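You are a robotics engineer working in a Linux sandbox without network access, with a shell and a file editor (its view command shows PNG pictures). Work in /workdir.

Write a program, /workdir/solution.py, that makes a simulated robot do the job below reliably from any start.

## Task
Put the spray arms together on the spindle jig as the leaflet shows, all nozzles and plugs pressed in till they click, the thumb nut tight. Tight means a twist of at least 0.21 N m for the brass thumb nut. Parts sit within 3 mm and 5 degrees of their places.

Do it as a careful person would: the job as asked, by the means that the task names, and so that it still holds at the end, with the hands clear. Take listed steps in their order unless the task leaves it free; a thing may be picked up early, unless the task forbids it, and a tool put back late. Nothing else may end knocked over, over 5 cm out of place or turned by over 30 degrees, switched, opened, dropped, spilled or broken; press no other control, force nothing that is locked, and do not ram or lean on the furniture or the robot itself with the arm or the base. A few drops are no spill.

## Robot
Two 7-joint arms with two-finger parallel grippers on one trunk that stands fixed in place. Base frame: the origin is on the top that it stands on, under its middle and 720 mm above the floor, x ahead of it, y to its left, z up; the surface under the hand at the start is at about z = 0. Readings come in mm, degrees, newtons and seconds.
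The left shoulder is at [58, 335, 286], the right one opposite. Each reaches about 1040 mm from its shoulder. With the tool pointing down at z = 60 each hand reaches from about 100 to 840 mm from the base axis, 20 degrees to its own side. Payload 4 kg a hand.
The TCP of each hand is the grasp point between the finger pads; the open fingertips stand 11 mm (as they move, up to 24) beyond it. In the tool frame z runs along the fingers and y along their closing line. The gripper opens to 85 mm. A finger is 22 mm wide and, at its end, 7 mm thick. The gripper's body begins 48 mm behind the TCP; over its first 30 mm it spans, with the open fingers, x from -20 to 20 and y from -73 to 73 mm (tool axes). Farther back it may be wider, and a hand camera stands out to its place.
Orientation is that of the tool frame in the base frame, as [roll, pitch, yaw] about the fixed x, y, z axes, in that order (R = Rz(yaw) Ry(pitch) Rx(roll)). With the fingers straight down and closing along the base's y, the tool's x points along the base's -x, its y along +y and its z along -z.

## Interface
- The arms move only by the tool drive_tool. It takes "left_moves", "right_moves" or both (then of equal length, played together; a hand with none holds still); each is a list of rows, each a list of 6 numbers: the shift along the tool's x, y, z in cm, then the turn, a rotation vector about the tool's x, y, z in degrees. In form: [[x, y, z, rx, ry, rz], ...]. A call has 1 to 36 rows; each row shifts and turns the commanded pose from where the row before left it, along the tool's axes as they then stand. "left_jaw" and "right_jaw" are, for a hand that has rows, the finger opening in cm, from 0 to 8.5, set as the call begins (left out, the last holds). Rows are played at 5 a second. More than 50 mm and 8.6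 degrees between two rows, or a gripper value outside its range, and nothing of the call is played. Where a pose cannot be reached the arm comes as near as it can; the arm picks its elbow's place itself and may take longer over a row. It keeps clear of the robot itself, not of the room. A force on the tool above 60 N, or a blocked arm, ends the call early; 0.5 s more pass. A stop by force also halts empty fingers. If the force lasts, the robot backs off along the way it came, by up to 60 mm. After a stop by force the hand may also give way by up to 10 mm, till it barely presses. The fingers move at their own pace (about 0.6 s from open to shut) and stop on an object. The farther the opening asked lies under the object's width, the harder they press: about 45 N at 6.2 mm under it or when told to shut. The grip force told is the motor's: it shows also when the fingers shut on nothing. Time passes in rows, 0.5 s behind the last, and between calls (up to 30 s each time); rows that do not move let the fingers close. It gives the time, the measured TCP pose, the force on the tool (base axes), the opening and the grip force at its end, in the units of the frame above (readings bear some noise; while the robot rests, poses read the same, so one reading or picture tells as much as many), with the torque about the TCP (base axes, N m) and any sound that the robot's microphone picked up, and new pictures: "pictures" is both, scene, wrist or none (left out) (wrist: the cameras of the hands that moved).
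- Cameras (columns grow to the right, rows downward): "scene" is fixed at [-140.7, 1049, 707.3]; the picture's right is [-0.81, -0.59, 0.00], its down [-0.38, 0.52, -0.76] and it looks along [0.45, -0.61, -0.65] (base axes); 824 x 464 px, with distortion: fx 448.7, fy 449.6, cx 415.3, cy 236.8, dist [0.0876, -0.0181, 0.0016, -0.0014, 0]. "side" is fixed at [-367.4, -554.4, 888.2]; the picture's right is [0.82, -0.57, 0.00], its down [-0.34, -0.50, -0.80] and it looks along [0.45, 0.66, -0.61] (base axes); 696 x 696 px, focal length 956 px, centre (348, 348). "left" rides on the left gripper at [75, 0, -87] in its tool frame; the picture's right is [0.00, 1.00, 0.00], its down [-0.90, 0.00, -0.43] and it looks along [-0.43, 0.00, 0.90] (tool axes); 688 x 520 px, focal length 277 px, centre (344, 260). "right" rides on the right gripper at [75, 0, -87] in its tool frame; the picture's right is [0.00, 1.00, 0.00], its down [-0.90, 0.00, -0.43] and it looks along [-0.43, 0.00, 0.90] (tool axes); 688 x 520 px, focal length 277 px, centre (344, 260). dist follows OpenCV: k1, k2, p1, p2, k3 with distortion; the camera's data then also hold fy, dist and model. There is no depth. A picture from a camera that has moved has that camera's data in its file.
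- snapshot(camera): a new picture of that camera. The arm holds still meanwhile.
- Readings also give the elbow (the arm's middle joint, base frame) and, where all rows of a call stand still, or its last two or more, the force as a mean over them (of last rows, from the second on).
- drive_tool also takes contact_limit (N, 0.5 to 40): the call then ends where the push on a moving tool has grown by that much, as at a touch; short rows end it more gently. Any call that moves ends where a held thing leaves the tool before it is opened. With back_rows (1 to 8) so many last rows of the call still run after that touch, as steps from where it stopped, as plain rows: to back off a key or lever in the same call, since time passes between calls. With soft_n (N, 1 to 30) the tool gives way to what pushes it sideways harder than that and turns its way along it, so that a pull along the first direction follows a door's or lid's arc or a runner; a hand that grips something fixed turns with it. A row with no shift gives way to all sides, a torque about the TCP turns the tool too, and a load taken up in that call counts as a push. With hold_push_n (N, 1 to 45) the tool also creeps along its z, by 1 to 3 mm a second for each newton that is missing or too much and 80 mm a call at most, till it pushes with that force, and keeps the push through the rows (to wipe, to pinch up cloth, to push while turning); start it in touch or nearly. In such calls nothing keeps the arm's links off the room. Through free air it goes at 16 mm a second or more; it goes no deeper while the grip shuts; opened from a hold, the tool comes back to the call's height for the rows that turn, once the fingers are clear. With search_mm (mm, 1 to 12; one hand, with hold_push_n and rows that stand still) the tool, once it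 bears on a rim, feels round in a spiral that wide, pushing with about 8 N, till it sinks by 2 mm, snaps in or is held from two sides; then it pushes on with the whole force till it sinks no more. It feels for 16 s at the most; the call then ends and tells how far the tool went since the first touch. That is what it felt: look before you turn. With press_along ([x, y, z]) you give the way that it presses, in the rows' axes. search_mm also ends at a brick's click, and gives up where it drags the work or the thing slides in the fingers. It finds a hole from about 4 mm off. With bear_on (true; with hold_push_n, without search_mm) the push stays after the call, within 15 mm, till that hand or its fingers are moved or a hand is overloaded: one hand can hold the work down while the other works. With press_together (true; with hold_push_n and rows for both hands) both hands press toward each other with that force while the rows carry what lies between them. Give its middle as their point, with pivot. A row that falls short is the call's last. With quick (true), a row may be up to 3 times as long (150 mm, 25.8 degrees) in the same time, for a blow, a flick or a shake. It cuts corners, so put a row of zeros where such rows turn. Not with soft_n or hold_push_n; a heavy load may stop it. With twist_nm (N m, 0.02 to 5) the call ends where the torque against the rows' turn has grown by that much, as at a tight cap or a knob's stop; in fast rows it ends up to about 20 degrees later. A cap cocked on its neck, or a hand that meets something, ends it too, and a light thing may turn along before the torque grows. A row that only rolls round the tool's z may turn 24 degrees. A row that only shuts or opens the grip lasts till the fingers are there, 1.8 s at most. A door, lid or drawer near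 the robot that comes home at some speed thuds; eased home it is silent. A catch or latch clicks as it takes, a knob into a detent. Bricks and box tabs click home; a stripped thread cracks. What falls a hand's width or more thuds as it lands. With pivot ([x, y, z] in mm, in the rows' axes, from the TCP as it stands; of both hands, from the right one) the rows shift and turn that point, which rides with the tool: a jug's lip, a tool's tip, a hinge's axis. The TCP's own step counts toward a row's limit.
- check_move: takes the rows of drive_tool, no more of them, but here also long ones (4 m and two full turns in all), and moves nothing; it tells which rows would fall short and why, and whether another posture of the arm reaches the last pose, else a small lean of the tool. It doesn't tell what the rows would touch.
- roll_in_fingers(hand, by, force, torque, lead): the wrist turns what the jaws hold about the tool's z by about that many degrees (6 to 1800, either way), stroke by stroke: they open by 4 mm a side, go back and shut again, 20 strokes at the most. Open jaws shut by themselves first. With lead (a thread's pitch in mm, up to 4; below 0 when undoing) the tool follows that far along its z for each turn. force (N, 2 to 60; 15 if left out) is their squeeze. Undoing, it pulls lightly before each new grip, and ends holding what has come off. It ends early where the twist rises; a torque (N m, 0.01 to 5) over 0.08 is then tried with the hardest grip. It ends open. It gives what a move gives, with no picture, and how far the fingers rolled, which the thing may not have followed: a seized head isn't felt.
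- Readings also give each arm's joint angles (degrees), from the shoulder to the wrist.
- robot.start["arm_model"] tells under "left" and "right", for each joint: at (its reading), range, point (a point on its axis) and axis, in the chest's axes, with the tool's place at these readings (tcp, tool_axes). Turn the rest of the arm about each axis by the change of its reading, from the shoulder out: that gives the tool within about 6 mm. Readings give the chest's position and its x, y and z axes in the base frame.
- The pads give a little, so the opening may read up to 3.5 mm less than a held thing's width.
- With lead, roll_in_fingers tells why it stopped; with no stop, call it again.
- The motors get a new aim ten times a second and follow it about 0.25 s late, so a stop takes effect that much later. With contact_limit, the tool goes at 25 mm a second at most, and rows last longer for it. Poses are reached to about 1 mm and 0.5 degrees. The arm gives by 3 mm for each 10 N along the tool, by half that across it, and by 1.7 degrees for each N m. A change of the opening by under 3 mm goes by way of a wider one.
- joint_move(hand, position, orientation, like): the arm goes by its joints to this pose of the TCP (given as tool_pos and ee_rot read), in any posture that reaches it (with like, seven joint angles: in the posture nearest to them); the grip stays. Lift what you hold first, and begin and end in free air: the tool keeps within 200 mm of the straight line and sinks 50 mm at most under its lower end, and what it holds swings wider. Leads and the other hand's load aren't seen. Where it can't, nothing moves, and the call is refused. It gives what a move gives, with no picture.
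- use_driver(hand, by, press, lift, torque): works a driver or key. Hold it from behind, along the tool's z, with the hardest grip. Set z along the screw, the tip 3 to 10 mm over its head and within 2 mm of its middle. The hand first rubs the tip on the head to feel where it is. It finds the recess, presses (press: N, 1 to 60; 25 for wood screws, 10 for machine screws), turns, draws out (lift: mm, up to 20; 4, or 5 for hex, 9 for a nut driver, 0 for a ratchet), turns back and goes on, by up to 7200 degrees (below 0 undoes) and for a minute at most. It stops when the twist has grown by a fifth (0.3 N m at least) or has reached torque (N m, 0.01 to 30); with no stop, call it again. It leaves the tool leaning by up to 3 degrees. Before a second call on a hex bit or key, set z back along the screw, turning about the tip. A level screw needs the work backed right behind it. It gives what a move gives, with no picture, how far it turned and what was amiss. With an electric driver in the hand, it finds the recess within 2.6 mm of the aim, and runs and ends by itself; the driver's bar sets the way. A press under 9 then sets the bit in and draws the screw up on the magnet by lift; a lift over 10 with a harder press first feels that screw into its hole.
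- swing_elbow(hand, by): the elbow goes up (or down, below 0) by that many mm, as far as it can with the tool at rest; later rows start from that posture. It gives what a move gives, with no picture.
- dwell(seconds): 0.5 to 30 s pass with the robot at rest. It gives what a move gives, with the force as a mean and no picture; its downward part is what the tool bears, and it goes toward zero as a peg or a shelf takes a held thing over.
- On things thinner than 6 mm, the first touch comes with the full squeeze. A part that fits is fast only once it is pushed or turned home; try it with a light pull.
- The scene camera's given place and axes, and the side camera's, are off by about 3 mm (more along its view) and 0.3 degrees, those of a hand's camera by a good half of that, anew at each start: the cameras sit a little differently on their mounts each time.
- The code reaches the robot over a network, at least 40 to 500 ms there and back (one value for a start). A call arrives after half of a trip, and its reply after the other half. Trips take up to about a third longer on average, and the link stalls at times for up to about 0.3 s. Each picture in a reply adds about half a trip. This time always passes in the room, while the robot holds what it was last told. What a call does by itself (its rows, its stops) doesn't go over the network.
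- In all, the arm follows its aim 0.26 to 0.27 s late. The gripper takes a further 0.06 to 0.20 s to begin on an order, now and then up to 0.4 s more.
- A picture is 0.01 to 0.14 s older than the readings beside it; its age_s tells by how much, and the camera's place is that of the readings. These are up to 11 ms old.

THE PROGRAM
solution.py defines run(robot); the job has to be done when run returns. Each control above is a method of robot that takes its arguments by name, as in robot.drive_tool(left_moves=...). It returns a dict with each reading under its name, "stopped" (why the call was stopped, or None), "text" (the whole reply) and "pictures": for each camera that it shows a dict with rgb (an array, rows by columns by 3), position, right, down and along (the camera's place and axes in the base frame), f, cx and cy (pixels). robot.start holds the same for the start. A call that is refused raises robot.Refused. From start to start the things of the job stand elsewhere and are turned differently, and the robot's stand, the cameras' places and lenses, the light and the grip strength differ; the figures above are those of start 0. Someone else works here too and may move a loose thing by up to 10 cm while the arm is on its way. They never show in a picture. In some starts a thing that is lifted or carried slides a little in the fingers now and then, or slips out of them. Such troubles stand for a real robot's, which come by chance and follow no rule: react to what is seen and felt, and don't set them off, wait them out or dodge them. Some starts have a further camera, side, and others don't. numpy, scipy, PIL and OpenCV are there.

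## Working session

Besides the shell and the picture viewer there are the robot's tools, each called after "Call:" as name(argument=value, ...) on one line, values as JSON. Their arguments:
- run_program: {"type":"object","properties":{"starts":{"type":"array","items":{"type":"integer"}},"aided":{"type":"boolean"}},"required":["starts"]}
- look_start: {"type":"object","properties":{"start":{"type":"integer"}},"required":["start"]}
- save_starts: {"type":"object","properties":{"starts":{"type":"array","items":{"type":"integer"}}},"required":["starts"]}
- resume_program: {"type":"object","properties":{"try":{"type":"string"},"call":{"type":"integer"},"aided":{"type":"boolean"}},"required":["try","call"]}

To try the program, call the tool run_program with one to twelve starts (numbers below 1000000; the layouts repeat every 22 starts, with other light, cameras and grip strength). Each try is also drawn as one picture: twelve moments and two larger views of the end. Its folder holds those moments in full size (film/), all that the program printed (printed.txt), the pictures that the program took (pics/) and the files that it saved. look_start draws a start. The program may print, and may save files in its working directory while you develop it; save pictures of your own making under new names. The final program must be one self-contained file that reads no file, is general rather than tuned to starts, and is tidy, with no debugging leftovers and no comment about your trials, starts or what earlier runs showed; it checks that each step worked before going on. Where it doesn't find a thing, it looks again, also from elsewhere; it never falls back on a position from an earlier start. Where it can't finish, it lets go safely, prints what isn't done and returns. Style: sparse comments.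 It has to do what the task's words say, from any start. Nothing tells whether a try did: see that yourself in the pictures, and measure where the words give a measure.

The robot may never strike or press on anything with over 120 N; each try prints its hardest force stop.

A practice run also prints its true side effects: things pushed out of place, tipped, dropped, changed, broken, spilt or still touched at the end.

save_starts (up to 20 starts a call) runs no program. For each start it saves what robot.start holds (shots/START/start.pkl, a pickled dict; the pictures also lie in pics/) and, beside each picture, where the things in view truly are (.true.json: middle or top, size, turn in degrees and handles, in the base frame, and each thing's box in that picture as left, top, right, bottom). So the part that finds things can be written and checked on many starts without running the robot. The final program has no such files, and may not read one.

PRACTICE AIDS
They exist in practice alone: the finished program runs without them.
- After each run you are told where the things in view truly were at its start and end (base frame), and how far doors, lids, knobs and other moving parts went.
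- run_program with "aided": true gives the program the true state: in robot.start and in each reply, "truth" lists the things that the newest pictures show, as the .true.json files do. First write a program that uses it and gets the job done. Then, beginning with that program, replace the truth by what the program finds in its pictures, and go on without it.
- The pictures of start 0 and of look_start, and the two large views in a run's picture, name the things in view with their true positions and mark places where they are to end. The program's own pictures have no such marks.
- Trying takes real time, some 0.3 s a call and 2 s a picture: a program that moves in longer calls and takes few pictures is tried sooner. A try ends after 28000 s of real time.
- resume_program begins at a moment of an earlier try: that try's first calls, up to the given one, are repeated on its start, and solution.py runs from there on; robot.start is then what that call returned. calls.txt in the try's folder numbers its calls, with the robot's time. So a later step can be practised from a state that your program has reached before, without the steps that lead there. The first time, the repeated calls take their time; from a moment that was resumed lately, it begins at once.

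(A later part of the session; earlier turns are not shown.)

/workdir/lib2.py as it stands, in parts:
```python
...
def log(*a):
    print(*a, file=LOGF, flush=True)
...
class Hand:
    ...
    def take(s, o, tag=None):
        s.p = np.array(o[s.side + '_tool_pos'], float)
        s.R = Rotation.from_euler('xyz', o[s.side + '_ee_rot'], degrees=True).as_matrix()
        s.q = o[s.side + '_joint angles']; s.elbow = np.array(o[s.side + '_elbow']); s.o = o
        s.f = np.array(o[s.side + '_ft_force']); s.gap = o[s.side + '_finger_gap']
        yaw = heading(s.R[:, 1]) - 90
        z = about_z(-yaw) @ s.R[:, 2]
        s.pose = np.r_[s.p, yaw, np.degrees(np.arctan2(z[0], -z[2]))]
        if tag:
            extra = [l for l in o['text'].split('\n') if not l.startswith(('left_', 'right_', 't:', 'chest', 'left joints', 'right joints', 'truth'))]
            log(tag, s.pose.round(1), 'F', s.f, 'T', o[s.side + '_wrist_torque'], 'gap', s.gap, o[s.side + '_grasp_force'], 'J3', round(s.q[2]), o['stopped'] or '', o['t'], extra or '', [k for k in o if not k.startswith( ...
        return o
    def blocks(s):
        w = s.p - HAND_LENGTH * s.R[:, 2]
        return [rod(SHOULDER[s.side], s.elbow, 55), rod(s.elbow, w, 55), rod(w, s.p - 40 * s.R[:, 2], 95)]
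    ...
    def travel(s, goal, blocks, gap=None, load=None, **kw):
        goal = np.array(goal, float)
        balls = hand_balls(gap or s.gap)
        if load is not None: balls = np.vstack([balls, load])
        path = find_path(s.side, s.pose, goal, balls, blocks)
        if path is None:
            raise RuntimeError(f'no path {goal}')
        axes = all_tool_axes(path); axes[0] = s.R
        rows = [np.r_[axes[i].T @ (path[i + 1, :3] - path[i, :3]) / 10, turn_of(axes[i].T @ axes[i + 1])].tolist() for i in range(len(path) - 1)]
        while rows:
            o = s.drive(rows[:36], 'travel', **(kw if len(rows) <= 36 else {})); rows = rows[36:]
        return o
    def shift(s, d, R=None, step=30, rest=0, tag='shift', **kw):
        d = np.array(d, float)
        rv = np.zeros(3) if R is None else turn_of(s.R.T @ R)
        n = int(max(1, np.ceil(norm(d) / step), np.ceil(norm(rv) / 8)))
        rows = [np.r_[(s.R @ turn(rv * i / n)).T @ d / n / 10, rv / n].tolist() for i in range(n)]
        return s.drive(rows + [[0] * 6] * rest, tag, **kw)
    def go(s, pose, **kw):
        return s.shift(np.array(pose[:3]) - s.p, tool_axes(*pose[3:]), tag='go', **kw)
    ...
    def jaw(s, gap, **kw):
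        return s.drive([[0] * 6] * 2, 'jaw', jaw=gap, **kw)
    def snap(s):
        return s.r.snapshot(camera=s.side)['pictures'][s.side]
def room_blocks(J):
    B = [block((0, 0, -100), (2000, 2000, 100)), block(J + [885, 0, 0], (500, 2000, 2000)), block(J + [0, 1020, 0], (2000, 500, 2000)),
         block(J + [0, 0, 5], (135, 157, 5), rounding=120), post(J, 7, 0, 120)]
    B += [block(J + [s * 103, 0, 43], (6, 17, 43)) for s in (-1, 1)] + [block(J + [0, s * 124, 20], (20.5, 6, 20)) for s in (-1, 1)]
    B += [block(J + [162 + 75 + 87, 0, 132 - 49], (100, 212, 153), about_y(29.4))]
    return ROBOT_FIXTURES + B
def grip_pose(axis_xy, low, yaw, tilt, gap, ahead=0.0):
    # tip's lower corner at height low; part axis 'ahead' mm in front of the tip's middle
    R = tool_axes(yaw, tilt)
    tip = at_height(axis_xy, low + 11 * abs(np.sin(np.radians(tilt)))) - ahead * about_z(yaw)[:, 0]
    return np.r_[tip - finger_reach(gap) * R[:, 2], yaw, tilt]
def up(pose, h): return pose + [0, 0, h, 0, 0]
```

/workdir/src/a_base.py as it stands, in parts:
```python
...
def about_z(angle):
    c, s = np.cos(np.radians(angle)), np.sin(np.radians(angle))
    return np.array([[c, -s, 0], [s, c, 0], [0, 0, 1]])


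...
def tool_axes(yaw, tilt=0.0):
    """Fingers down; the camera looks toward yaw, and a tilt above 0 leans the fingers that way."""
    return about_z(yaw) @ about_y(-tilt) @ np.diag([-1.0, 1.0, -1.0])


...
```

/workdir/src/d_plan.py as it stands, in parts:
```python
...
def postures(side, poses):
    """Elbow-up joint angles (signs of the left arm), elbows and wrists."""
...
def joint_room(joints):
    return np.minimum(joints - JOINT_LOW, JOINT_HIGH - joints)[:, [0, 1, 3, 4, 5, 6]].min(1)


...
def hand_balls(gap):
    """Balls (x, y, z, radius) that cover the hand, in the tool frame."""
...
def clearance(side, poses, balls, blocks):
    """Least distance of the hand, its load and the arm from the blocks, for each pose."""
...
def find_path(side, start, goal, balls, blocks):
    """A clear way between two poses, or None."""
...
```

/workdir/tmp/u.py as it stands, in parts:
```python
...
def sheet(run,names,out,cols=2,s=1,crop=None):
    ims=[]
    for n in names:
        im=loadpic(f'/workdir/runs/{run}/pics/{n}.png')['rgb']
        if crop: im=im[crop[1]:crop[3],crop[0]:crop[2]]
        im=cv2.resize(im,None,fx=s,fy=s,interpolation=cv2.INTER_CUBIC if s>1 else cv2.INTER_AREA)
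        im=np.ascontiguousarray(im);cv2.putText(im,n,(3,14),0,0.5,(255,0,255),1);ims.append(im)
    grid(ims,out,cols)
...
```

View /workdir/tmp/a.png

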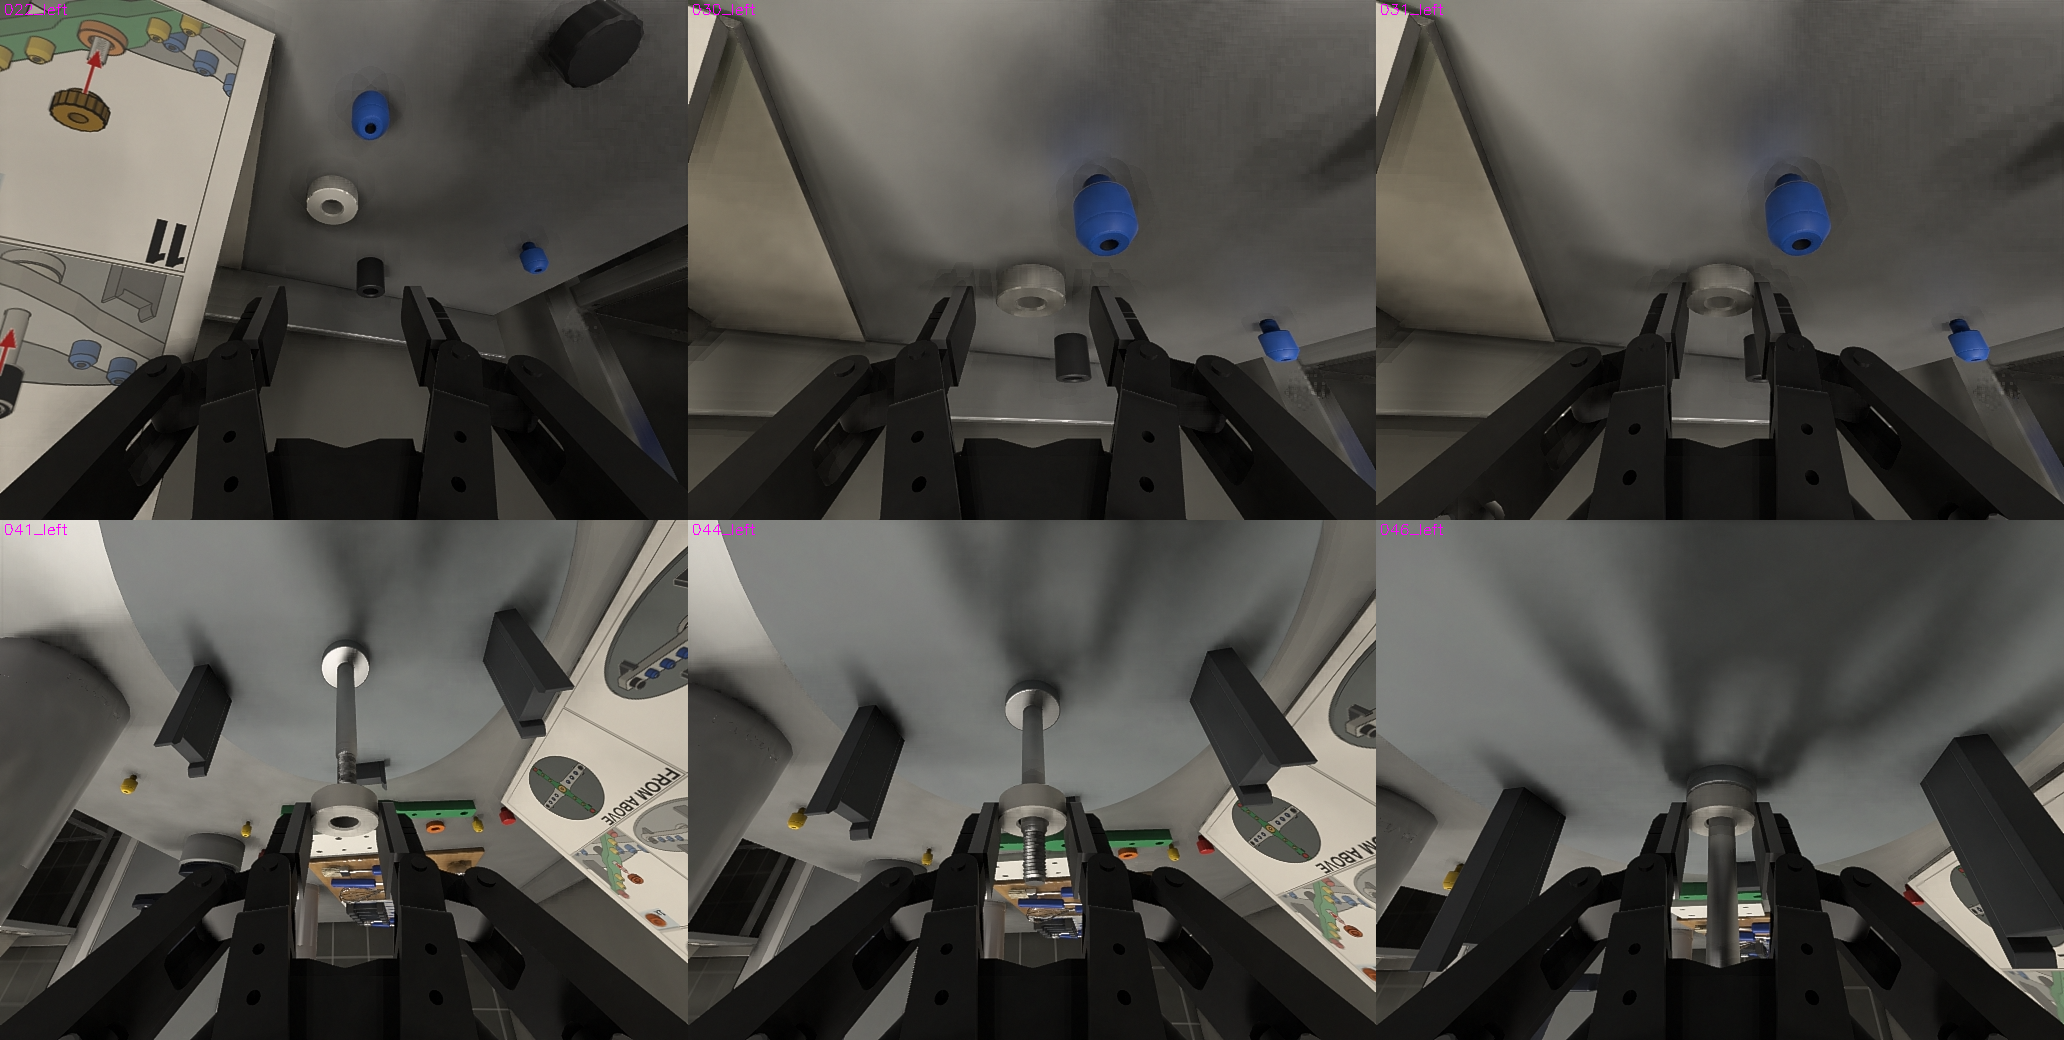

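```bash
cd /workdir && tail -3 runs/008_start0/calls.txt && python - <<'E'
import re
s=open('lib2.py').read()
s=s.replace("        path = find_path(","        c = clearance(s.side, goal[None], balls, blocks)[0]; log('clear', c.round(1), joint_room(postures(s.side, goal[None])[0]).round()); assert c > 2\n        path = find_path(")
s=s.replace("'truth'))]","'truth', 'stops so far', 'stopped in row'))]").replace("o['stopped'] or ''","(o['stopped'] or '')[:90]").replace("'pictures', 'truth')]","'pictures', 'truth', 'stops so far')]")
open('lib2.py','w').write(s)
E
cat > exp2.py <<'E'
def run(robot):
    L, R = Hand(robot, 'left'), Hand(robot, 'right')
    J = np.array([294.6, 319.9, 0]); room = room_blocks(J) + R.blocks()
    c = np.array([205, 538, 0])
    g = grip_pose(c, 1.5, 184, 25, 44, 4)
    L.travel(up(g, 70), room, jaw=62); L.go(up(g, 60)); L.snap()
    L.go(up(g, 20)); L.go(g, step=10); L.snap()
    L.jaw(30, pictures='wrist'); off = L.R.T @ (c - L.p); off[1] = 0; log('off', off)
    L.shift((0, 0, 40), rest=3, pictures='wrist')
    L.shift((0, 0, 100))
    Rp = tool_axes(-90, 25); top = np.r_[J + [0, 0, 124] - Rp @ off, -90, 25]
    load = np.array([np.r_[off + L.R.T @ (about_z(4) @ [x, 0, 9]), 16] for x in range(-150, 151, 15)])
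    L.travel(up(top, 30), room, load=load); L.go(up(top, 20)); L.go(up(top, 10)); L.go(top, rest=3); L.snap()
    L.shift((0, 0, -15), step=2, contact_limit=4, pictures='wrist')
    L.shift((0, 0, -30), step=3, contact_limit=5, pictures='wrist')
    L.shift((0, 0, 0), rest=2)
    L.shift((0, 0, top[2] - 124 + 28 - L.p[2]), step=4, contact_limit=6, pictures='wrist')
    L.shift((0, 0, 0), rest=2)
    L.jaw(60, pictures='wrist')
    L.shift((0, 0, 120), pictures='wrist')
    # nozzle
    c = np.array([478, 579, 0])
    g = grip_pose(c, 11, -120, 0, 16, 0)
    L.travel(up(g, 60), room, jaw=34); L.go(up(g, 50)); L.snap()
    L.go(up(g, 20)); L.go(g, step=10); L.snap()
    L.jaw(8, pictures='wrist'); off = L.R.T @ (c - L.p); off[1] = 0; log('off', off)
    L.shift((0, 0, 60), rest=3, pictures='wrist')
    Rp = tool_axes(-90, 0); top = np.r_[J + [0, 79, 54] - Rp @ off, -90, 0]
    L.travel(up(top, 30), room); L.go(up(top, 20)); L.snap(); L.go(up(top, 10)); L.go(top, rest=3); L.snap()
    L.shift((0, 0, -15), step=1, contact_limit=3, pictures='wrist')
E
cat src/a_base.py src/d_plan.py lib2.py exp2.py > solution.py
```

```text
38 70.0 s drive_tool
39 71.6 s drive_tool
40 73.5 s drive_tool
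```

Call:
resume_program(try="008_start0", call=40)

```text
start 0: the program ran to its end; ended at 133 s after 36 calls; force stops 3, the hardest at 83 N; side effects: wash jet is still touched; picture: runs/009_start0/film.png
truly, at the start (base frame, mm): wash arm middle [205.0, 538.0, 9.0], turned 4.0 degrees; rinse arm middle [298.0, 86.0, 8.0], turned -8.0 degrees; bearing bush middle [541.0, 581.0, 6.0], turned -140.0 degrees; spacer sleeve middle [609.0, 636.0, 14.0], turned -97.0 degrees; thrust ring middle [385.0, 10.0, 5.0], turned 40.0 degrees; wash nozzle middle [49.0, 638.0, 12.0], turned -171.0 degrees; wash nozzle middle [478.0, 579.0, 12.0], turned 77.0 degrees; wash nozzle middle [537.0, 737.0, 12.0], turned 3.0 degrees; large end plug middle [429.0, 641.0, 12.0], turned -106.0 degrees; wash nozzle middle [118.0, 695.0, 12.0], turned -39.0 degrees; wash nozzle middle [77.0, 744.0, 12.0], turned 91.0 degrees; wash nozzle middle [306.0, 774.0, 12.0], turned 154.0 degrees; large end plug middle [372.0, 741.0, 12.0], turned 174.0 degrees; rinse nozzle middle [343.0, -10.0, 12.0], turned 90.0 degrees; small end plug middle [73.0, -42.0, 12.0], turned 66.0 degrees; small end plug middle [479.0, 47.0, 12.0], turned -89.0 degrees
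truly, at the end (base frame, mm): wash arm middle [295.0, 320.0, 41.0], turned 90.0 degrees; rinse arm middle [298.0, 86.0, 8.0], turned -8.0 degrees; thrust ring middle [385.0, 10.0, 5.0], turned 40.0 degrees; wash nozzle middle [49.0, 638.0, 12.0], turned -171.0 degrees; wash nozzle middle [295.0, 399.0, 60.0], turned 107.0 degrees; wash nozzle middle [537.0, 737.0, 12.0], turned 3.0 degrees; large end plug middle [429.0, 641.0, 12.0], turned -106.0 degrees; wash nozzle middle [118.0, 695.0, 12.0], turned -39.0 degrees; wash nozzle middle [77.0, 744.0, 12.0], turned 91.0 degrees; wash nozzle middle [306.0, 774.0, 12.0], turned 154.0 degrees; large end plug middle [372.0, 741.0, 12.0], turned 174.0 degrees; rinse nozzle middle [343.0, -10.0, 12.0], turned 90.0 degrees; small end plug middle [73.0, -42.0, 12.0], turned 66.0 degrees; small end plug middle [479.0, 47.0, 12.0], turned -89.0 degrees; rinse nozzle middle [98.0, 74.0, 12.0], turned -142.0 degrees; rinse nozzle middle [21.0, 214.0, 12.0], turned -74.0 degrees
```

```bash
cd /workdir && cut -c1-250 runs/009_start0/log.txt; ls runs/009_start0/pics/*.png | xargs -n1 basename | tr '\n' ' '; tail -2 runs/009_start0/calls.txt
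```

```text
clear 72.5 [20.]
travel [ 217.1  537.9   94.4 -176.1   25.3] F [-0.5  0.1  0.2] T [0.02, -0.01, -0.01] gap 62.2 0.1 J3 -41  76.6  
go [ 218.6  538.8   84.9 -176.    25.2] F [-0.5 -0.1  0.2] T [0.01, -0.01, 0.0] gap 62.2 0.0 J3 -40  77.7  
go [ 216.5  537.9   45.8 -176.    24.9] F [-0.3  0.2  0.9] T [-0.02, -0.05, -0.01] gap 62.2 0.0 J3 -37  79.5  
go [ 218.   539.5   26.8 -176.    24.9] F [-1.   0.6  0.2] T [0.04, -0.01, -0.01] gap 62.2 0.0 J3 -35  81.0  
jaw [ 218.1  539.6   27.1 -175.9   25. ] F [0.1 0.6 0.7] T [-0.06, 0.11, 0.01] gap 44.0 44.7 J3 -34  83.2  
off [-0.49  0.   30.13]
shift [ 218.9  538.5   66.9 -176.    24.9] F [ 0.1  0.6 -3.1] T [0.0, -0.04, 0.0] gap 44.0 45.4 J3 -38  85.3  
shift [ 218.9  539.1  167.5 -176.    24.8] F [ 0.  -0.4 -1.6] T [-0.02, 0.0, -0.01] gap 44.0 45.1 J3 -45  87.2  
clear 27.0 [11.]
travel [295.4 333.1 180.1 -89.9  25. ] F [ 0.1  1.  -1.6] T [0.02, -0.01, 0.01] gap 44.0 44.9 J3 -39  90.4  
go [293.9 332.8 170.1 -90.1  24.8] F [-0.7  0.  -2.2] T [-0.02, 0.02, 0.02] gap 44.0 44.4 J3 -41  91.5  
go [294.8 333.9 161.3 -90.   25.5] F [-0.3 -0.2 -2.7] T [0.02, -0.01, 0.0] gap 44.0 44.8 J3 -40  92.6  
go [293.8 333.  151.9 -90.   24.6] F [-0.5 -0.2 -1.6] T [-0.01, 0.03, 0.02] gap 44.0 44.8 J3 -40  94.3  
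shift [294.6 333.4 136.9 -90.   24.7] F [ 1.3 -0.7 -2.1] T [0.03, 0.0, 0.0] gap 44.0 44.8 J3 -39  97.3  
shift [294.7 334.5 105.4 -90.   24.7] F [ 0.6 -0.5 -1.9] T [0.01, -0.04, -0.02] gap 44.0 44.4 J3 -36  100.3  
shift [294.9 334.5 105.5 -90.   24.7] F [-0.3  0.2 -1.7] T [-0.01, -0.02, -0.01] gap 44.0 44.5 J3 -36  102.0  
shift [294.2 334.2  59.4 -90.   24.7] F [-0.3 -0.3 -2.3] T [0.03, -0.01, -0.03] gap 44.0 45.0 J3 -32 stopped in row 13 (left hand): the force on the tool changed by as much as was asked; the  105.8  ['stopped in row 13 (left hand)']
shift [294.2 334.2  59.5 -90.   24.7] F [ 0.3  0.4 -2.2] T [0.01, 0.01, 0.04] gap 44.0 44.7 J3 -32  107.4  
jaw [294.2 334.1  59.5 -90.   24.7] F [-0.4 -0.4  0.8] T [0.02, 0.02, -0.01] gap 60.4 0.0 J3 -32  108.9  
shift [295.9 334.3 178.2 -90.   24.4] F [-0.4  0.7  0.5] T [-0.01, 0.01, 0.03] gap 60.4 0.1 J3 -38  110.8  
clear 8.2 [35.]
travel [ 476.6  578.9   93.4 -120.     0.6] F [ 0.9  0.3 -0.3] T [0.0, 0.01, -0.03] gap 34.5 0.1 J3 -26  113.6  
go [ 478.8  578.4   85.6 -120.    -0.2] F [-0.3 -0.8  0.4] T [0.01, 0.02, -0.01] gap 34.5 0.1 J3 -25  114.7  
go [ 478.4  579.9   55.9 -120.    -0.1] F [ 0.  -0.6 -0.3] T [0.01, 0.02, 0.02] gap 34.5 0.0 J3 -24  116.5  
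go [ 477.4  578.9   35.  -119.9    0.1] F [ 0.6  0.4 -0.3] T [-0.01, 0.01, -0.01] gap 34.5 0.0 J3 -23  118.0  
jaw [ 477.5  578.7   35.6 -119.9    0. ] F [-0.6 -0.2  0. ] T [0.01, 0.0, 0.0] gap 16.0 32.3 J3 -23  120.3  
off [ 0.51  0.   35.6 ]
shift [ 476.1  578.1   94.8 -119.9    0. ] F [ 0.1 -0.2  0.5] T [0.03, -0.02, 0.01] gap 16.0 32.0 J3 -26  122.3  
clear 58.7 [4.]
travel [296.1 397.4 119.2 -90.1   0.2] F [-0.7 -0.7  0.7] T [-0.02, 0.04, 0.01] gap 16.0 32.2 J3 -23  124.8  
go [294.  399.4 110.5 -90.1  -0.1] F [ 0.2  0.4 -0.9] T [0.02, -0.01, 0.01] gap 16.0 32.2 J3 -22  125.8  
go [295.  399.1  99.3 -90.1  -0.1] F [ 0.   0.1 -0.1] T [0.0, -0.01, -0.02] gap 16.0 32.3 J3 -20  127.5  
go [294.2 397.9  90.  -89.6  -0. ] F [-0.3 -0.3  0.5] T [-0.01, 0.02, -0.01] gap 16.0 32.0 J3 -19  129.2  
shift [294.6 398.6  83.3 -89.6  -0. ] F [ 0.1  0.3 -0.3] T [-0.02, 0.01, -0.02] gap 16.0 31.8 J3 -17 stopped in row 10 (left hand): the force on the tool changed by as much as was asked; the  132.5  ['stopped in row 10 (left hand)']
051_left.png 055_left.png 059_left.png 060_left.png 061_left.png 069_left.png 070_left.png 072_left.png 074_left.png 077_left.png 078_left.png 082_left.png 085_left.png 086_left.png 088_left.png 091_left.png 095_left.png 096_left.png 75 129.5 s snapshot
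76 132.5 s drive_tool
```

```bash
cd /workdir && cat > exp3.py <<'E'
def run(robot):
    L, R = Hand(robot, 'left'), Hand(robot, 'right')
    J = np.array([294.6, 319.9, 0]); room = room_blocks(J) + R.blocks()
    for k in range(18):
        L.shift((0, 0, -1), rest=2)
    L.snap()
    for k in range(8):
        L.shift((0, 0, 2), rest=2)
    L.snap()
E
cat src/a_base.py src/d_plan.py lib2.py exp3.py > solution.py; cd tmp;  python -c "
from u import *
sheet('009_start0',['055_left','060_left','069_left','074_left','082_left','085_left','086_left','095_left','096_left'],'a.png',3,1,crop=(60,0,628,440))
"
```

```text
(no output)
```

Call:
resume_program(try="009_start0", call=76)

```text
start 0: the program ran to its end; ended at 172 s after 28 calls; force stops 0; side effects: wash jet is still touched; picture: runs/010_start0/film.png
truly, at the start (base frame, mm): wash arm middle [205.0, 538.0, 9.0], turned 4.0 degrees; rinse arm middle [298.0, 86.0, 8.0], turned -8.0 degrees; bearing bush middle [541.0, 581.0, 6.0], turned -140.0 degrees; spacer sleeve middle [609.0, 636.0, 14.0], turned -97.0 degrees; thrust ring middle [385.0, 10.0, 5.0], turned 40.0 degrees; wash nozzle middle [49.0, 638.0, 12.0], turned -171.0 degrees; wash nozzle middle [478.0, 579.0, 12.0], turned 77.0 degrees; wash nozzle middle [537.0, 737.0, 12.0], turned 3.0 degrees; large end plug middle [429.0, 641.0, 12.0], turned -106.0 degrees; wash nozzle middle [118.0, 695.0, 12.0], turned -39.0 degrees; wash nozzle middle [77.0, 744.0, 12.0], turned 91.0 degrees; wash nozzle middle [306.0, 774.0, 12.0], turned 154.0 degrees; large end plug middle [372.0, 741.0, 12.0], turned 174.0 degrees; rinse nozzle middle [343.0, -10.0, 12.0], turned 90.0 degrees; small end plug middle [73.0, -42.0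, 12.0], turned 66.0 degrees; small end plug middle [479.0, 47.0, 12.0], turned -89.0 degrees
truly, at the end (base frame, mm): wash arm middle [295.0, 320.0, 45.0], turned 90.0 degrees; rinse arm middle [298.0, 86.0, 8.0], turned -8.0 degrees; bearing bush middle [295.0, 320.0, 26.0], turned 99.0 degrees; spacer sleeve middle [609.0, 636.0, 14.0], turned -97.0 degrees; thrust ring middle [385.0, 10.0, 5.0], turned 40.0 degrees; wash nozzle middle [49.0, 638.0, 12.0], turned -171.0 degrees; wash nozzle middle [294.0, 399.0, 59.0], turned 106.0 degrees; large end plug middle [429.0, 641.0, 12.0], turned -106.0 degrees; wash nozzle middle [118.0, 695.0, 12.0], turned -39.0 degrees; wash nozzle middle [77.0, 744.0, 12.0], turned 91.0 degrees; wash nozzle middle [306.0, 774.0, 12.0], turned 154.0 degrees; large end plug middle [372.0, 741.0, 12.0], turned 174.0 degrees; rinse nozzle middle [343.0, -10.0, 12.0], turned 90.0 degrees; small end plug middle [73.0, -42.0, 12.0], turned 66.0 degrees; small end plug middle [479.0, 47.0, 12.0], turned -89.0 degrees; rinse nozzle middle [98.0, 74.0, 12.0], turned -142.0 degrees
```

View /workdir/tmp/a.png

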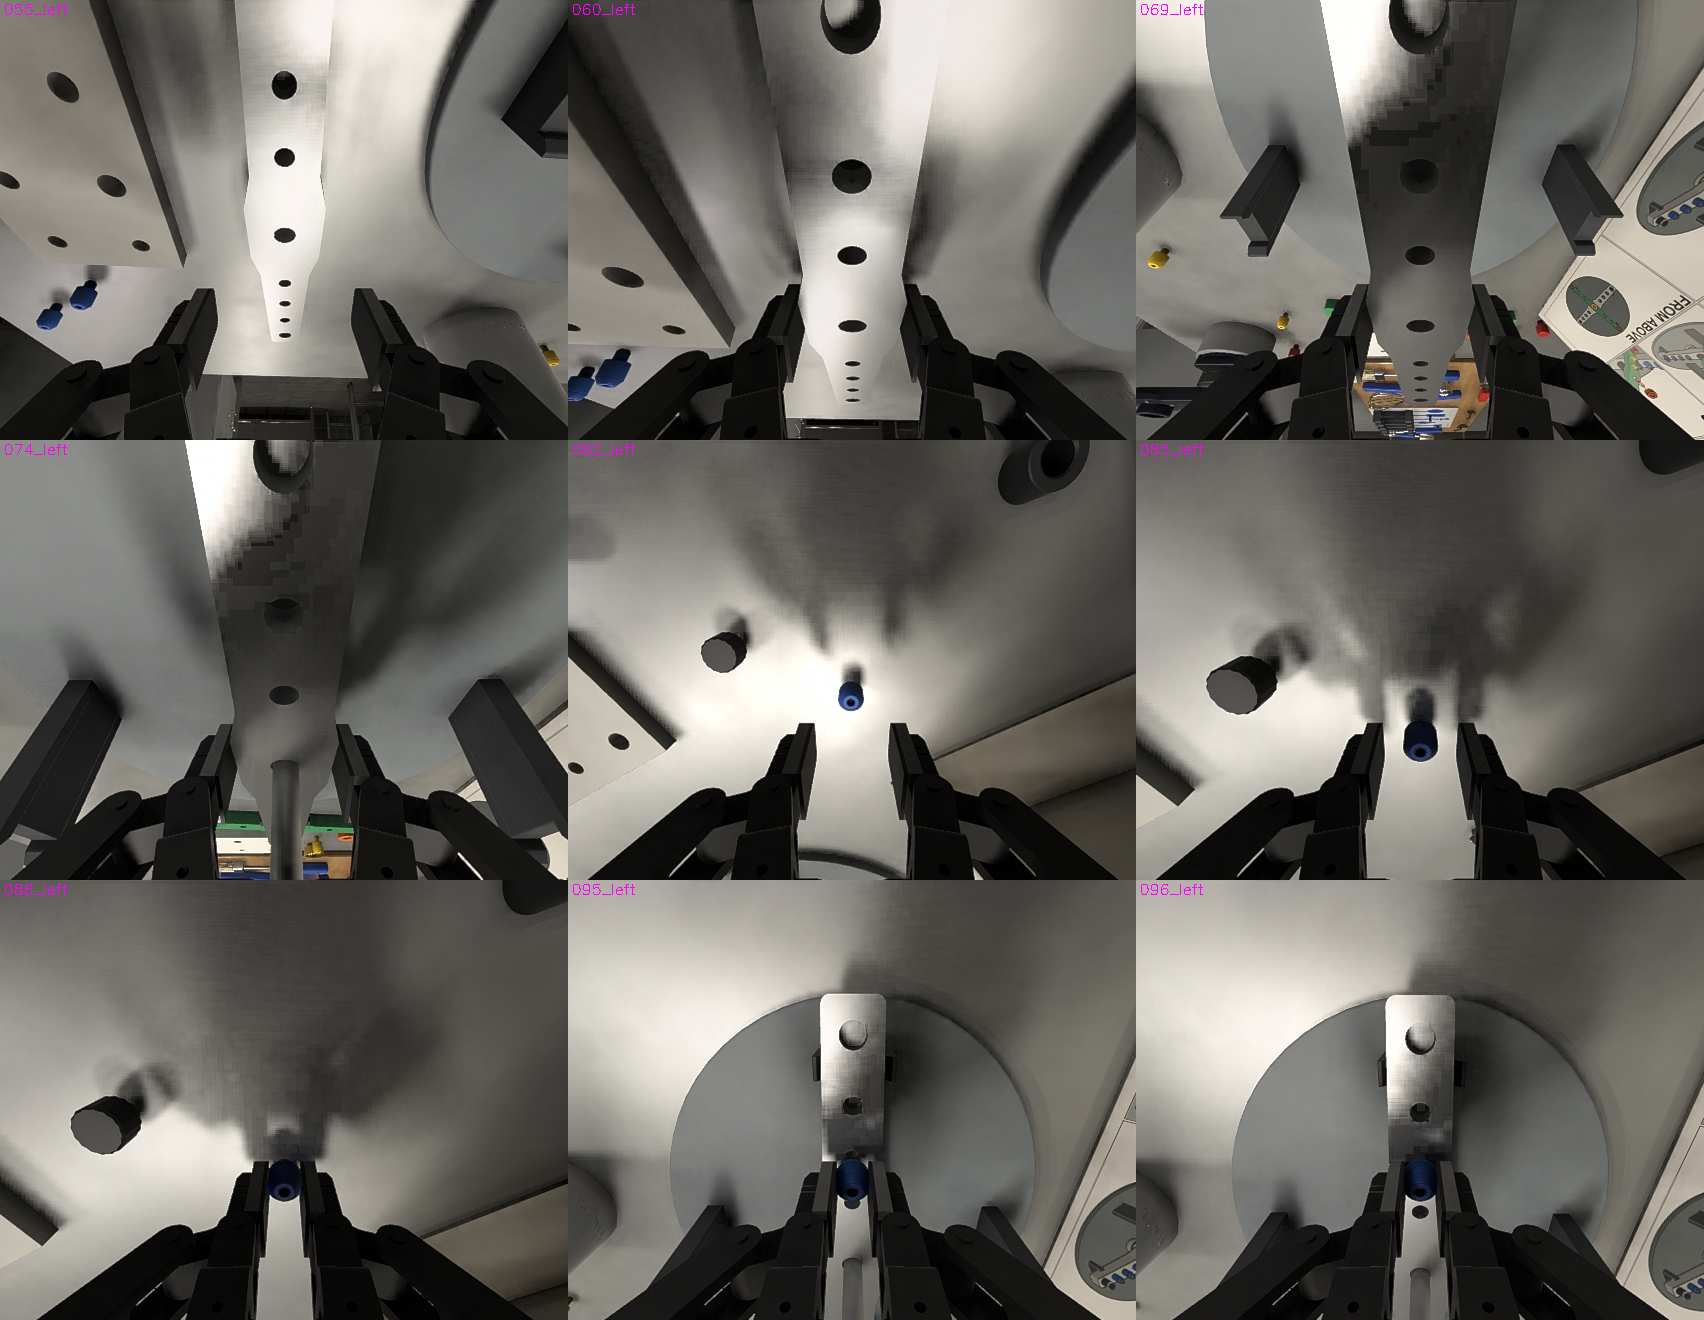

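```bash
cd /workdir && cut -c1-250 runs/010_start0/log.txt
```

```text
shift [294.9 398.8  82.8 -89.6  -0. ] F [0.9 0.6 1.9] T [-0.01, -0.01, 0.02] gap 15.8 33.5 J3 -17  134.2  
shift [294.8 398.8  82.8 -89.6  -0. ] F [0.9 0.7 4.4] T [0.03, -0.03, 0.0] gap 15.8 33.1 J3 -17  135.6  
shift [294.8 399.   82.1 -89.6  -0. ] F [0.4 0.  5.1] T [0.02, -0.03, -0.02] gap 15.8 32.4 J3 -17  137.1  
shift [294.7 398.9  81.1 -89.7   0.1] F [ 0.7 -2.1  6. ] T [-0.04, 0.02, -0.01] gap 15.8 33.2 J3 -17  138.6  
shift [294.7 398.7  80.7 -89.6  -0.1] F [1.1 0.8 8. ] T [0.06, -0.05, 0.04] gap 15.8 33.2 J3 -17  140.1  
shift [294.7 398.8  80.2 -89.7   0. ] F [ 1.5 -0.9 11.4] T [0.01, -0.07, -0.02] gap 15.8 33.5 J3 -17  141.6  
shift [294.4 398.7  78.9 -89.6  -0.1] F [1.2 1.7 7.3] T [0.0, -0.06, 0.02] gap 15.8 32.8 J3 -16  143.1  
shift [294.4 398.7  78.5 -89.6  -0.1] F [0.3 1.4 8.1] T [0.05, 0.0, 0.0] gap 15.8 33.5 J3 -16  144.5  
shift [294.5 398.6  77.1 -89.6  -0.1] F [1.7 1.2 8.1] T [0.03, -0.02, 0.0] gap 15.8 33.0 J3 -16  146.0 ['heard: snap'] ['heard']
shift [294.5 398.6  76.7 -89.6  -0.1] F [-0.3  2.   8.2] T [0.0, 0.0, 0.0] gap 15.8 33.1 J3 -16  147.5  
shift [294.5 398.7  76.3 -89.6  -0.2] F [ 0.1  1.4 10.7] T [0.04, 0.0, 0.03] gap 15.8 33.3 J3 -16  149.0  
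shift [294.5 398.7  76.2 -89.6  -0.1] F [-1.9 -0.9 15.6] T [0.02, 0.03, -0.02] gap 15.8 33.3 J3 -16  150.5  
shift [294.6 398.7  76.2 -89.6  -0.1] F [-1.9 -0.4 18.8] T [0.04, 0.07, 0.03] gap 15.8 33.6 J3 -16  151.9  
shift [294.6 398.7  76.1 -89.6  -0.1] F [-2.8  1.2 21.3] T [-0.02, 0.02, -0.01] gap 15.8 32.9 J3 -16  153.4  
shift [294.7 398.8  75.9 -89.6  -0.2] F [-2.6 -0.3 23.8] T [0.0, 0.09, 0.04] gap 15.8 33.0 J3 -16  154.9  
shift [294.7 398.7  74.8 -89.6  -0.2] F [-1.4 -0.6 23.3] T [-0.01, 0.02, 0.01] gap 15.8 33.5 J3 -15  156.4  
shift [294.7 398.7  74.5 -89.6  -0.2] F [-2.1  1.4 24.9] T [0.03, 0.06, 0.02] gap 15.8 33.0 J3 -15  157.9  
shift [294.8 398.7  74.5 -89.6  -0.1] F [-3.4  0.5 27.7] T [-0.03, 0.16, 0.0] gap 15.8 33.6 J3 -15  159.4  
shift [294.8 398.7  74.5 -89.6  -0.2] F [-1.7  1.2 22.2] T [0.03, 0.14, -0.02] gap 15.8 33.4 J3 -15  161.4  
shift [294.8 398.7  74.5 -89.6  -0.1] F [-2.6  0.1 15.8] T [0.0, 0.11, 0.02] gap 15.8 33.0 J3 -15  162.9  
shift [294.8 398.7  74.6 -89.6  -0.1] F [ 0.1  0.  10.5] T [0.01, 0.05, -0.01] gap 15.8 32.7 J3 -15  164.4  
shift [294.8 398.7  74.7 -89.6  -0. ] F [-0.2  0.1  3.6] T [0.02, -0.02, 0.01] gap 15.8 33.7 J3 -15  165.8  
shift [294.7 398.7  75.2 -89.6  -0. ] F [-0.2  0.3 -2.3] T [0.0, -0.01, -0.04] gap 15.8 33.3 J3 -16  167.3  
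shift [294.6 398.9  76.7 -89.6  -0. ] F [ 0.  -0.8 -1.4] T [0.0, 0.01, -0.02] gap 15.8 33.2 J3 -16  168.8  
shift [294.  398.5  79.1 -89.6  -0.1] F [-0.6 -0.5 -2.2] T [0.01, -0.01, -0.04] gap 15.8 33.1 J3 -16  170.3  
shift [294.3 398.6  80.7 -89.6  -0. ] F [-0.9 -0.4 -0.4] T [0.01, -0.05, 0.01] gap 15.8 32.7 J3 -16  171.8  
```

```bash
cd /workdir
grep -n "" runs/010_start0/calls.txt | sed -n '84,92p'
cat > exp4.py <<'E'
def run(robot):
    L, R = Hand(robot, 'left'), Hand(robot, 'right')
    J = np.array([294.6, 319.9, 0]); room = room_blocks(J) + R.blocks()
    L.jaw(30); L.shift((0, 0, 70), pictures='wrist')
    def part(c, low, yaw, width, yaw2, seat, tilt=0, load=None):
        c = np.array([*c, 0.0])
        g = grip_pose(c, low, yaw, tilt, width, 0)
        L.travel(up(g, 60), room, jaw=width + 18, gap=width + 18); L.go(up(g, 50)); L.snap()
        L.go(up(g, 20)); L.go(up(g, 8)); L.go(g, step=10); L.snap()
        L.jaw(width - 10, pictures='wrist'); off = L.R.T @ (c - L.p); off[1] = 0; log('off', off)
        L.shift((0, 0, 130), rest=3, pictures='wrist')
        Rp = tool_axes(yaw2, tilt); top = np.r_[J + [0, 0, 124] - Rp @ off, yaw2, tilt]
        L.travel(up(top, 30), room); L.go(up(top, 20)); L.go(up(top, 10)); L.go(top, rest=3); L.snap()
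        L.shift((0, 0, top[2] - 124 + seat - 4 - L.p[2]), step=3, contact_limit=6, pictures='wrist')
        log('bottom at', L.p + L.R @ off)
        if seat < 100:
            L.jaw(width + 14); L.shift((0, 0, 90), pictures='wrist')
    part((609, 636), 14, 90, 24, -90, 50)
    part((298, 86), 3, -8, 36, 0, 78)
    part((385, 10), 1.5, -30, 28, -20, 93)
    part((342.5, -59), 5, -30, 33, -10, 102)
E
cat src/a_base.py src/d_plan.py lib2.py exp4.py > solution.py
```

```text
84:84 144.5 s drive_tool
85:85 146.0 s drive_tool
86:86 147.5 s drive_tool
87:87 149.0 s drive_tool
88:88 150.5 s drive_tool
89:89 151.9 s drive_tool
90:90 153.4 s drive_tool
91:91 154.9 s drive_tool
92:92 156.4 s drive_tool
```

Call:
resume_program(try="010_start0", call=99)

```text
start 0: the program crashed; ended at 169 s after 2 calls; force stops 0; side effects: none; picture: runs/011_start0/film.png
truly, at the start (base frame, mm): wash arm middle [205.0, 538.0, 9.0], turned 4.0 degrees; rinse arm middle [298.0, 86.0, 8.0], turned -8.0 degrees; bearing bush middle [541.0, 581.0, 6.0], turned -140.0 degrees; spacer sleeve middle [609.0, 636.0, 14.0], turned -97.0 degrees; thrust ring middle [385.0, 10.0, 5.0], turned 40.0 degrees; wash nozzle middle [49.0, 638.0, 12.0], turned -171.0 degrees; wash nozzle middle [478.0, 579.0, 12.0], turned 77.0 degrees; wash nozzle middle [537.0, 737.0, 12.0], turned 3.0 degrees; large end plug middle [429.0, 641.0, 12.0], turned -106.0 degrees; wash nozzle middle [118.0, 695.0, 12.0], turned -39.0 degrees; wash nozzle middle [77.0, 744.0, 12.0], turned 91.0 degrees; wash nozzle middle [306.0, 774.0, 12.0], turned 154.0 degrees; large end plug middle [372.0, 741.0, 12.0], turned 174.0 degrees; rinse nozzle middle [343.0, -10.0, 12.0], turned 90.0 degrees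; small end plug middle [73.0, -42.0, 12.0], turned 66.0 degrees; small end plug middle [479.0, 47.0, 12.0], turned -89.0 degrees
truly, at the end (base frame, mm): wash arm middle [295.0, 320.0, 41.0], turned 90.0 degrees; rinse arm middle [298.0, 86.0, 8.0], turned -8.0 degrees; spacer sleeve middle [609.0, 636.0, 14.0], turned -97.0 degrees; thrust ring middle [385.0, 10.0, 5.0], turned 40.0 degrees; wash nozzle middle [49.0, 638.0, 12.0], turned -171.0 degrees; wash nozzle middle [295.0, 399.0, 53.0], turned 106.0 degrees; large end plug middle [429.0, 641.0, 12.0], turned -106.0 degrees; wash nozzle middle [118.0, 695.0, 12.0], turned -39.0 degrees; wash nozzle middle [77.0, 744.0, 12.0], turned 91.0 degrees; wash nozzle middle [306.0, 774.0, 12.0], turned 154.0 degrees; large end plug middle [372.0, 741.0, 12.0], turned 174.0 degrees; rinse nozzle middle [343.0, -10.0, 12.0], turned 90.0 degrees; small end plug middle [73.0, -42.0, 12.0], turned 66.0 degrees; small end plug middle [479.0, 47.0, 12.0], turned -89.0 degrees; rinse nozzle middle [21.0, 214.0, 12.0], turned -74.0 degrees; rinse nozzle middle [444.0, 24.0, 12.0], turned 60.0 degrees
Traceback (most recent call last):
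  File "solution.py", line 308, in run
    part((609, 636), 14, 90, 24, -90, 50)
    ~~~~^^^^^^^^^^^^^^^^^^^^^^^^^^^^^^^^^
  File "solution.py", line 298, in part
    L.travel(up(g, 60), room, jaw=width + 18, gap=width + 18); L.go(up(g, 50)); L.snap()
    ~~~~~~~~^^^^^^^^^^^^^^^^^^^^^^^^^^^^^^^^^^^^^^^^^^^^^^^^^
  File "solution.py", line 254, in travel
    c = clearance(s.side, goal[None], balls, blocks)[0]; log('clear', c.round(1), joint_room(postures(s.side, goal[None])[0]).round()); assert c > 2
                                                                                                                                               ^^^^^
AssertionError
```

```bash
cd /workdir && grep -v '^go\|^travel' runs/011_start0/log.txt | cut -c1-200; tail -1 runs/011_start0/calls.txt;  ls runs/011_start0/pics/*.png | xargs -n1 basename | tr '\n' ' '
```

```text
jaw [294.7 398.9  73.2 -89.6  -0. ] F [-0.1 -0.5  0.5] T [0.03, 0.01, -0.02] gap 29.4 0.4 J3 -15  167.3  
shift [294.6 399.  142.8 -89.6  -0.1] F [-0.5  0.   0. ] T [0.0, 0.0, 0.0] gap 29.4 0.0 J3 -22  168.8  
clear -4.9 [41.]
101 168.8 s drive_tool
128_left.png 
```

```bash
cd /workdir && python - <<'E'
s=open('exp4.py').read()
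s=s.replace("    L.jaw(30); L.shift((0, 0, 70), pictures='wrist')\n","")
s=s.replace("        g = grip_pose(c, low, yaw, tilt, width, 0)\n","""        if yaw is None:
            G = np.array([grip_pose(c, low, y, tilt, width, 0) for y in range(-180, 180, 10)])
            sc = np.minimum(clearance('left', G, hand_balls(width + 18), room[:5] + room[6:]), joint_room(postures('left', G)[0]))
            yaw = G[sc.argmax(), 3]; log('yaw', yaw, sc.max())
        g = grip_pose(c, low, yaw, tilt, width, 0)
""").replace("14, 90, 24","14, None, 24")
open('exp4.py','w').write(s)
E
cat src/a_base.py src/d_plan.py lib2.py exp4.py > solution.py
```

```text
(no output)
```

Call:
resume_program(try="011_start0", call=101)

```text
start 0: the program ran to its end; ended at 310 s after 69 calls; force stops 0; side effects: arm nut is still touched; picture: runs/012_start0/film.png
truly, at the start (base frame, mm): wash arm middle [205.0, 538.0, 9.0], turned 4.0 degrees; rinse arm middle [298.0, 86.0, 8.0], turned -8.0 degrees; bearing bush middle [541.0, 581.0, 6.0], turned -140.0 degrees; spacer sleeve middle [609.0, 636.0, 14.0], turned -97.0 degrees; thrust ring middle [385.0, 10.0, 5.0], turned 40.0 degrees; wash nozzle middle [49.0, 638.0, 12.0], turned -171.0 degrees; wash nozzle middle [478.0, 579.0, 12.0], turned 77.0 degrees; wash nozzle middle [537.0, 737.0, 12.0], turned 3.0 degrees; large end plug middle [429.0, 641.0, 12.0], turned -106.0 degrees; wash nozzle middle [118.0, 695.0, 12.0], turned -39.0 degrees; wash nozzle middle [77.0, 744.0, 12.0], turned 91.0 degrees; wash nozzle middle [306.0, 774.0, 12.0], turned 154.0 degrees; large end plug middle [372.0, 741.0, 12.0], turned 174.0 degrees; rinse nozzle middle [343.0, -10.0, 12.0], turned 90.0 degrees; small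 end plug middle [73.0, -42.0, 12.0], turned 66.0 degrees; small end plug middle [479.0, 47.0, 12.0], turned -89.0 degrees
truly, at the end (base frame, mm): wash arm middle [295.0, 320.0, 41.0], turned 90.0 degrees; rinse arm middle [295.0, 320.0, 86.0], turned 0.0 degrees; spacer sleeve middle [632.0, 689.0, 14.0], turned -98.0 degrees; thrust ring middle [294.0, 320.0, 98.0], turned 51.0 degrees; wash nozzle middle [49.0, 638.0, 12.0], turned -171.0 degrees; wash nozzle middle [295.0, 399.0, 53.0], turned 106.0 degrees; large end plug middle [429.0, 641.0, 12.0], turned -106.0 degrees; wash nozzle middle [118.0, 695.0, 12.0], turned -39.0 degrees; wash nozzle middle [77.0, 744.0, 12.0], turned 91.0 degrees; wash nozzle middle [306.0, 774.0, 12.0], turned 154.0 degrees; large end plug middle [372.0, 741.0, 12.0], turned 174.0 degrees; rinse nozzle middle [343.0, -10.0, 12.0], turned 90.0 degrees; small end plug middle [73.0, -42.0, 12.0], turned 66.0 degrees; small end plug middle [479.0, 47.0, 12.0], turned -89.0 degrees; rinse nozzle middle [21.0, 214.0, 12.0], turned -74.0 degrees; rinse nozzle middle [444.0, 24.0, 12.0], turned 60.0 degrees
```

```bash
cd /workdir && grep -v '^go\|^travel' runs/012_start0/log.txt | cut -c1-170; tail -1 runs/012_start0/calls.txt;  ls runs/012_start0/pics/*.png | xargs -n1 basename | tr '\n' ' '
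```

```text
yaw -50.0 5.599999999999909
clear 5.6 [44.]
jaw [609.5 636.1  38.6 -50.1   0.1] F [-0.3  0.2  0.1] T [0.0, 0.0, 0.03] gap 13.5 0.1 J3 -8  179.5  
off [ 0.31  0.   38.6 ]
shift [608.3 637.6 168.8 -50.1   0.1] F [ 0.8 -0.9  0.2] T [-0.03, 0.01, 0.04] gap 13.5 0.1 J3 -9  182.1  
clear 48.3 [10.]
shift [293.9 318.5  85.4 -89.9   0.3] F [0.2 0.3 0.7] T [-0.01, 0.0, 0.01] gap 13.5 0.0 J3 -22  196.3  
bottom at [294.17 318.61  46.8 ]
jaw [293.9 318.5  85.8 -89.9   0.1] F [ 0.  -0.3  0.1] T [-0.01, 0.06, -0.01] gap 38.6 0.1 J3 -22  198.2  
shift [294.1 319.2 174.6 -89.9  -0. ] F [ 0.5 -0.4 -0.3] T [0.01, 0.03, -0.02] gap 38.6 0.1 J3 -29  199.6  
clear 65.9 [18.]
jaw [298.5  84.8  26.   -8.4   0.1] F [1.1 0.3 0.6] T [0.0, -0.08, -0.01] gap 36.5 43.8 J3 -68  215.2  
off [ 0.72  0.   26.  ]
shift [297.6  85.  156.5  -8.3   0.1] F [ 0.   0.  -0.7] T [0.02, 0.02, 0.0] gap 36.5 44.4 J3 -85  217.9  
clear 38.9 [-18.]
shift [296.  319.6 104.1  -0.3   0.1] F [0.2 1.3 0.5] T [0.01, 0.08, -0.04] gap 36.0 43.9 J3 -95 stopped in row 17 (left hand): the force on the tool changed by as much a
bottom at [295.33 319.65  78.1 ]
jaw [296.  319.7 104.1  -0.2   0.1] F [-0.4 -0.4  0.2] T [0.01, 0.01, 0.01] gap 50.4 0.0 J3 -95  230.7  
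shift [295.5 318.6 195.3   0.2   0.2] F [-0.3 -0.4  0.7] T [-0.01, 0.01, 0.03] gap 50.4 0.0 J3 -111  232.2  
clear 63.7 [-5.]
jaw [385.   11.   25.  -29.9   0.1] F [-0.1  0.7  0.4] T [0.0, -0.03, -0.01] gap 27.6 38.6 J3 -73  243.5  
off [-0.45  0.   25.  ]
shift [384.7  12.2 155.2 -29.9   0.1] F [-0.2 -0.1  0.6] T [0.03, 0.0, -0.01] gap 27.6 39.0 J3 -83  246.2  
clear 36.0 [-2.]
shift [294.2 319.9 117.9 -19.9  -0. ] F [-0.4 -0.2  0.5] T [-0.02, 0.0, 0.01] gap 27.6 39.0 J3 -15 stopped in row 12 (left hand): the force on the tool changed by as much
bottom at [294.58 319.62  92.9 ]
jaw [294.1 319.9 117.9 -19.9  -0. ] F [-0.1 -0.3 -1.1] T [-0.04, -0.02, -0.04] gap 42.4 0.1 J3 -15  267.3  
shift [291.9 319.2 209.3 -19.9  -0. ] F [-0.9  0.5 -0.1] T [0.01, -0.01, 0.03] gap 42.4 0.1 J3 -15  268.9  
clear 67.7 [4.]
jaw [342.2 -59.5  27.2 -30.1   0.4] F [ 0.   0.2 -0.3] T [0.04, 0.0, -0.01] gap 31.3 44.3 J3 -70  288.5  
off [ 0.18  0.   27.2 ]
shift [343.5 -58.2 157.2 -30.1   0.4] F [ 0.2  0.7 -0.6] T [-0.02, 0.01, -0.03] gap 31.3 44.2 J3 -79  291.2  
clear 38.9 [-12.]
shift [296.1 319.8 137.9 -10.3  -0.1] F [ 0.  -0.8  0.8] T [-0.05, 0.02, 0.0] gap 31.3 42.6 J3 -6 stopped in row 6 (left hand): the force on the tool changed by as much a
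bottom at [295.88 319.84 110.7 ]
170 309.5 s drive_tool
129_left.png 133_left.png 137_left.png 138_left.png 139_left.png 145_left.png 146_left.png 149_left.png 153_left.png 157_left.png 158_left.png 159_left.png 165_left.png 166_left.png 168_left.png 172_left.png 176_left.png 177_left.png 178_left.png 186_left.png 187_left.png 189_left.png 194_left.png 198_left.png 199_left.png 200_left.png 207_left.png 208_left.png 
```

```bash
cd /workdir && cat > exp5.py <<'E'
def run(robot):
    L = Hand(robot, 'left')
    L.take(robot.start, 'start')
    for k in range(8):
        o = L.take(robot.roll_in_fingers(hand='left', by=540, force=20, torque=0.3, lead=1.5), 'roll')
        L.snap()
        if 'twist' in o['text'] and k > 5: break
E
cat src/a_base.py src/d_plan.py lib2.py exp5.py > solution.py; cd tmp;  python -c "
from u import *
sheet('012_start0',['133_left','153_left','165_left','177_left','194_left','198_left','199_left','207_left','208_left'],'a.png',3,1,crop=(60,0,628,440))
"
```

```text
(no output)
```

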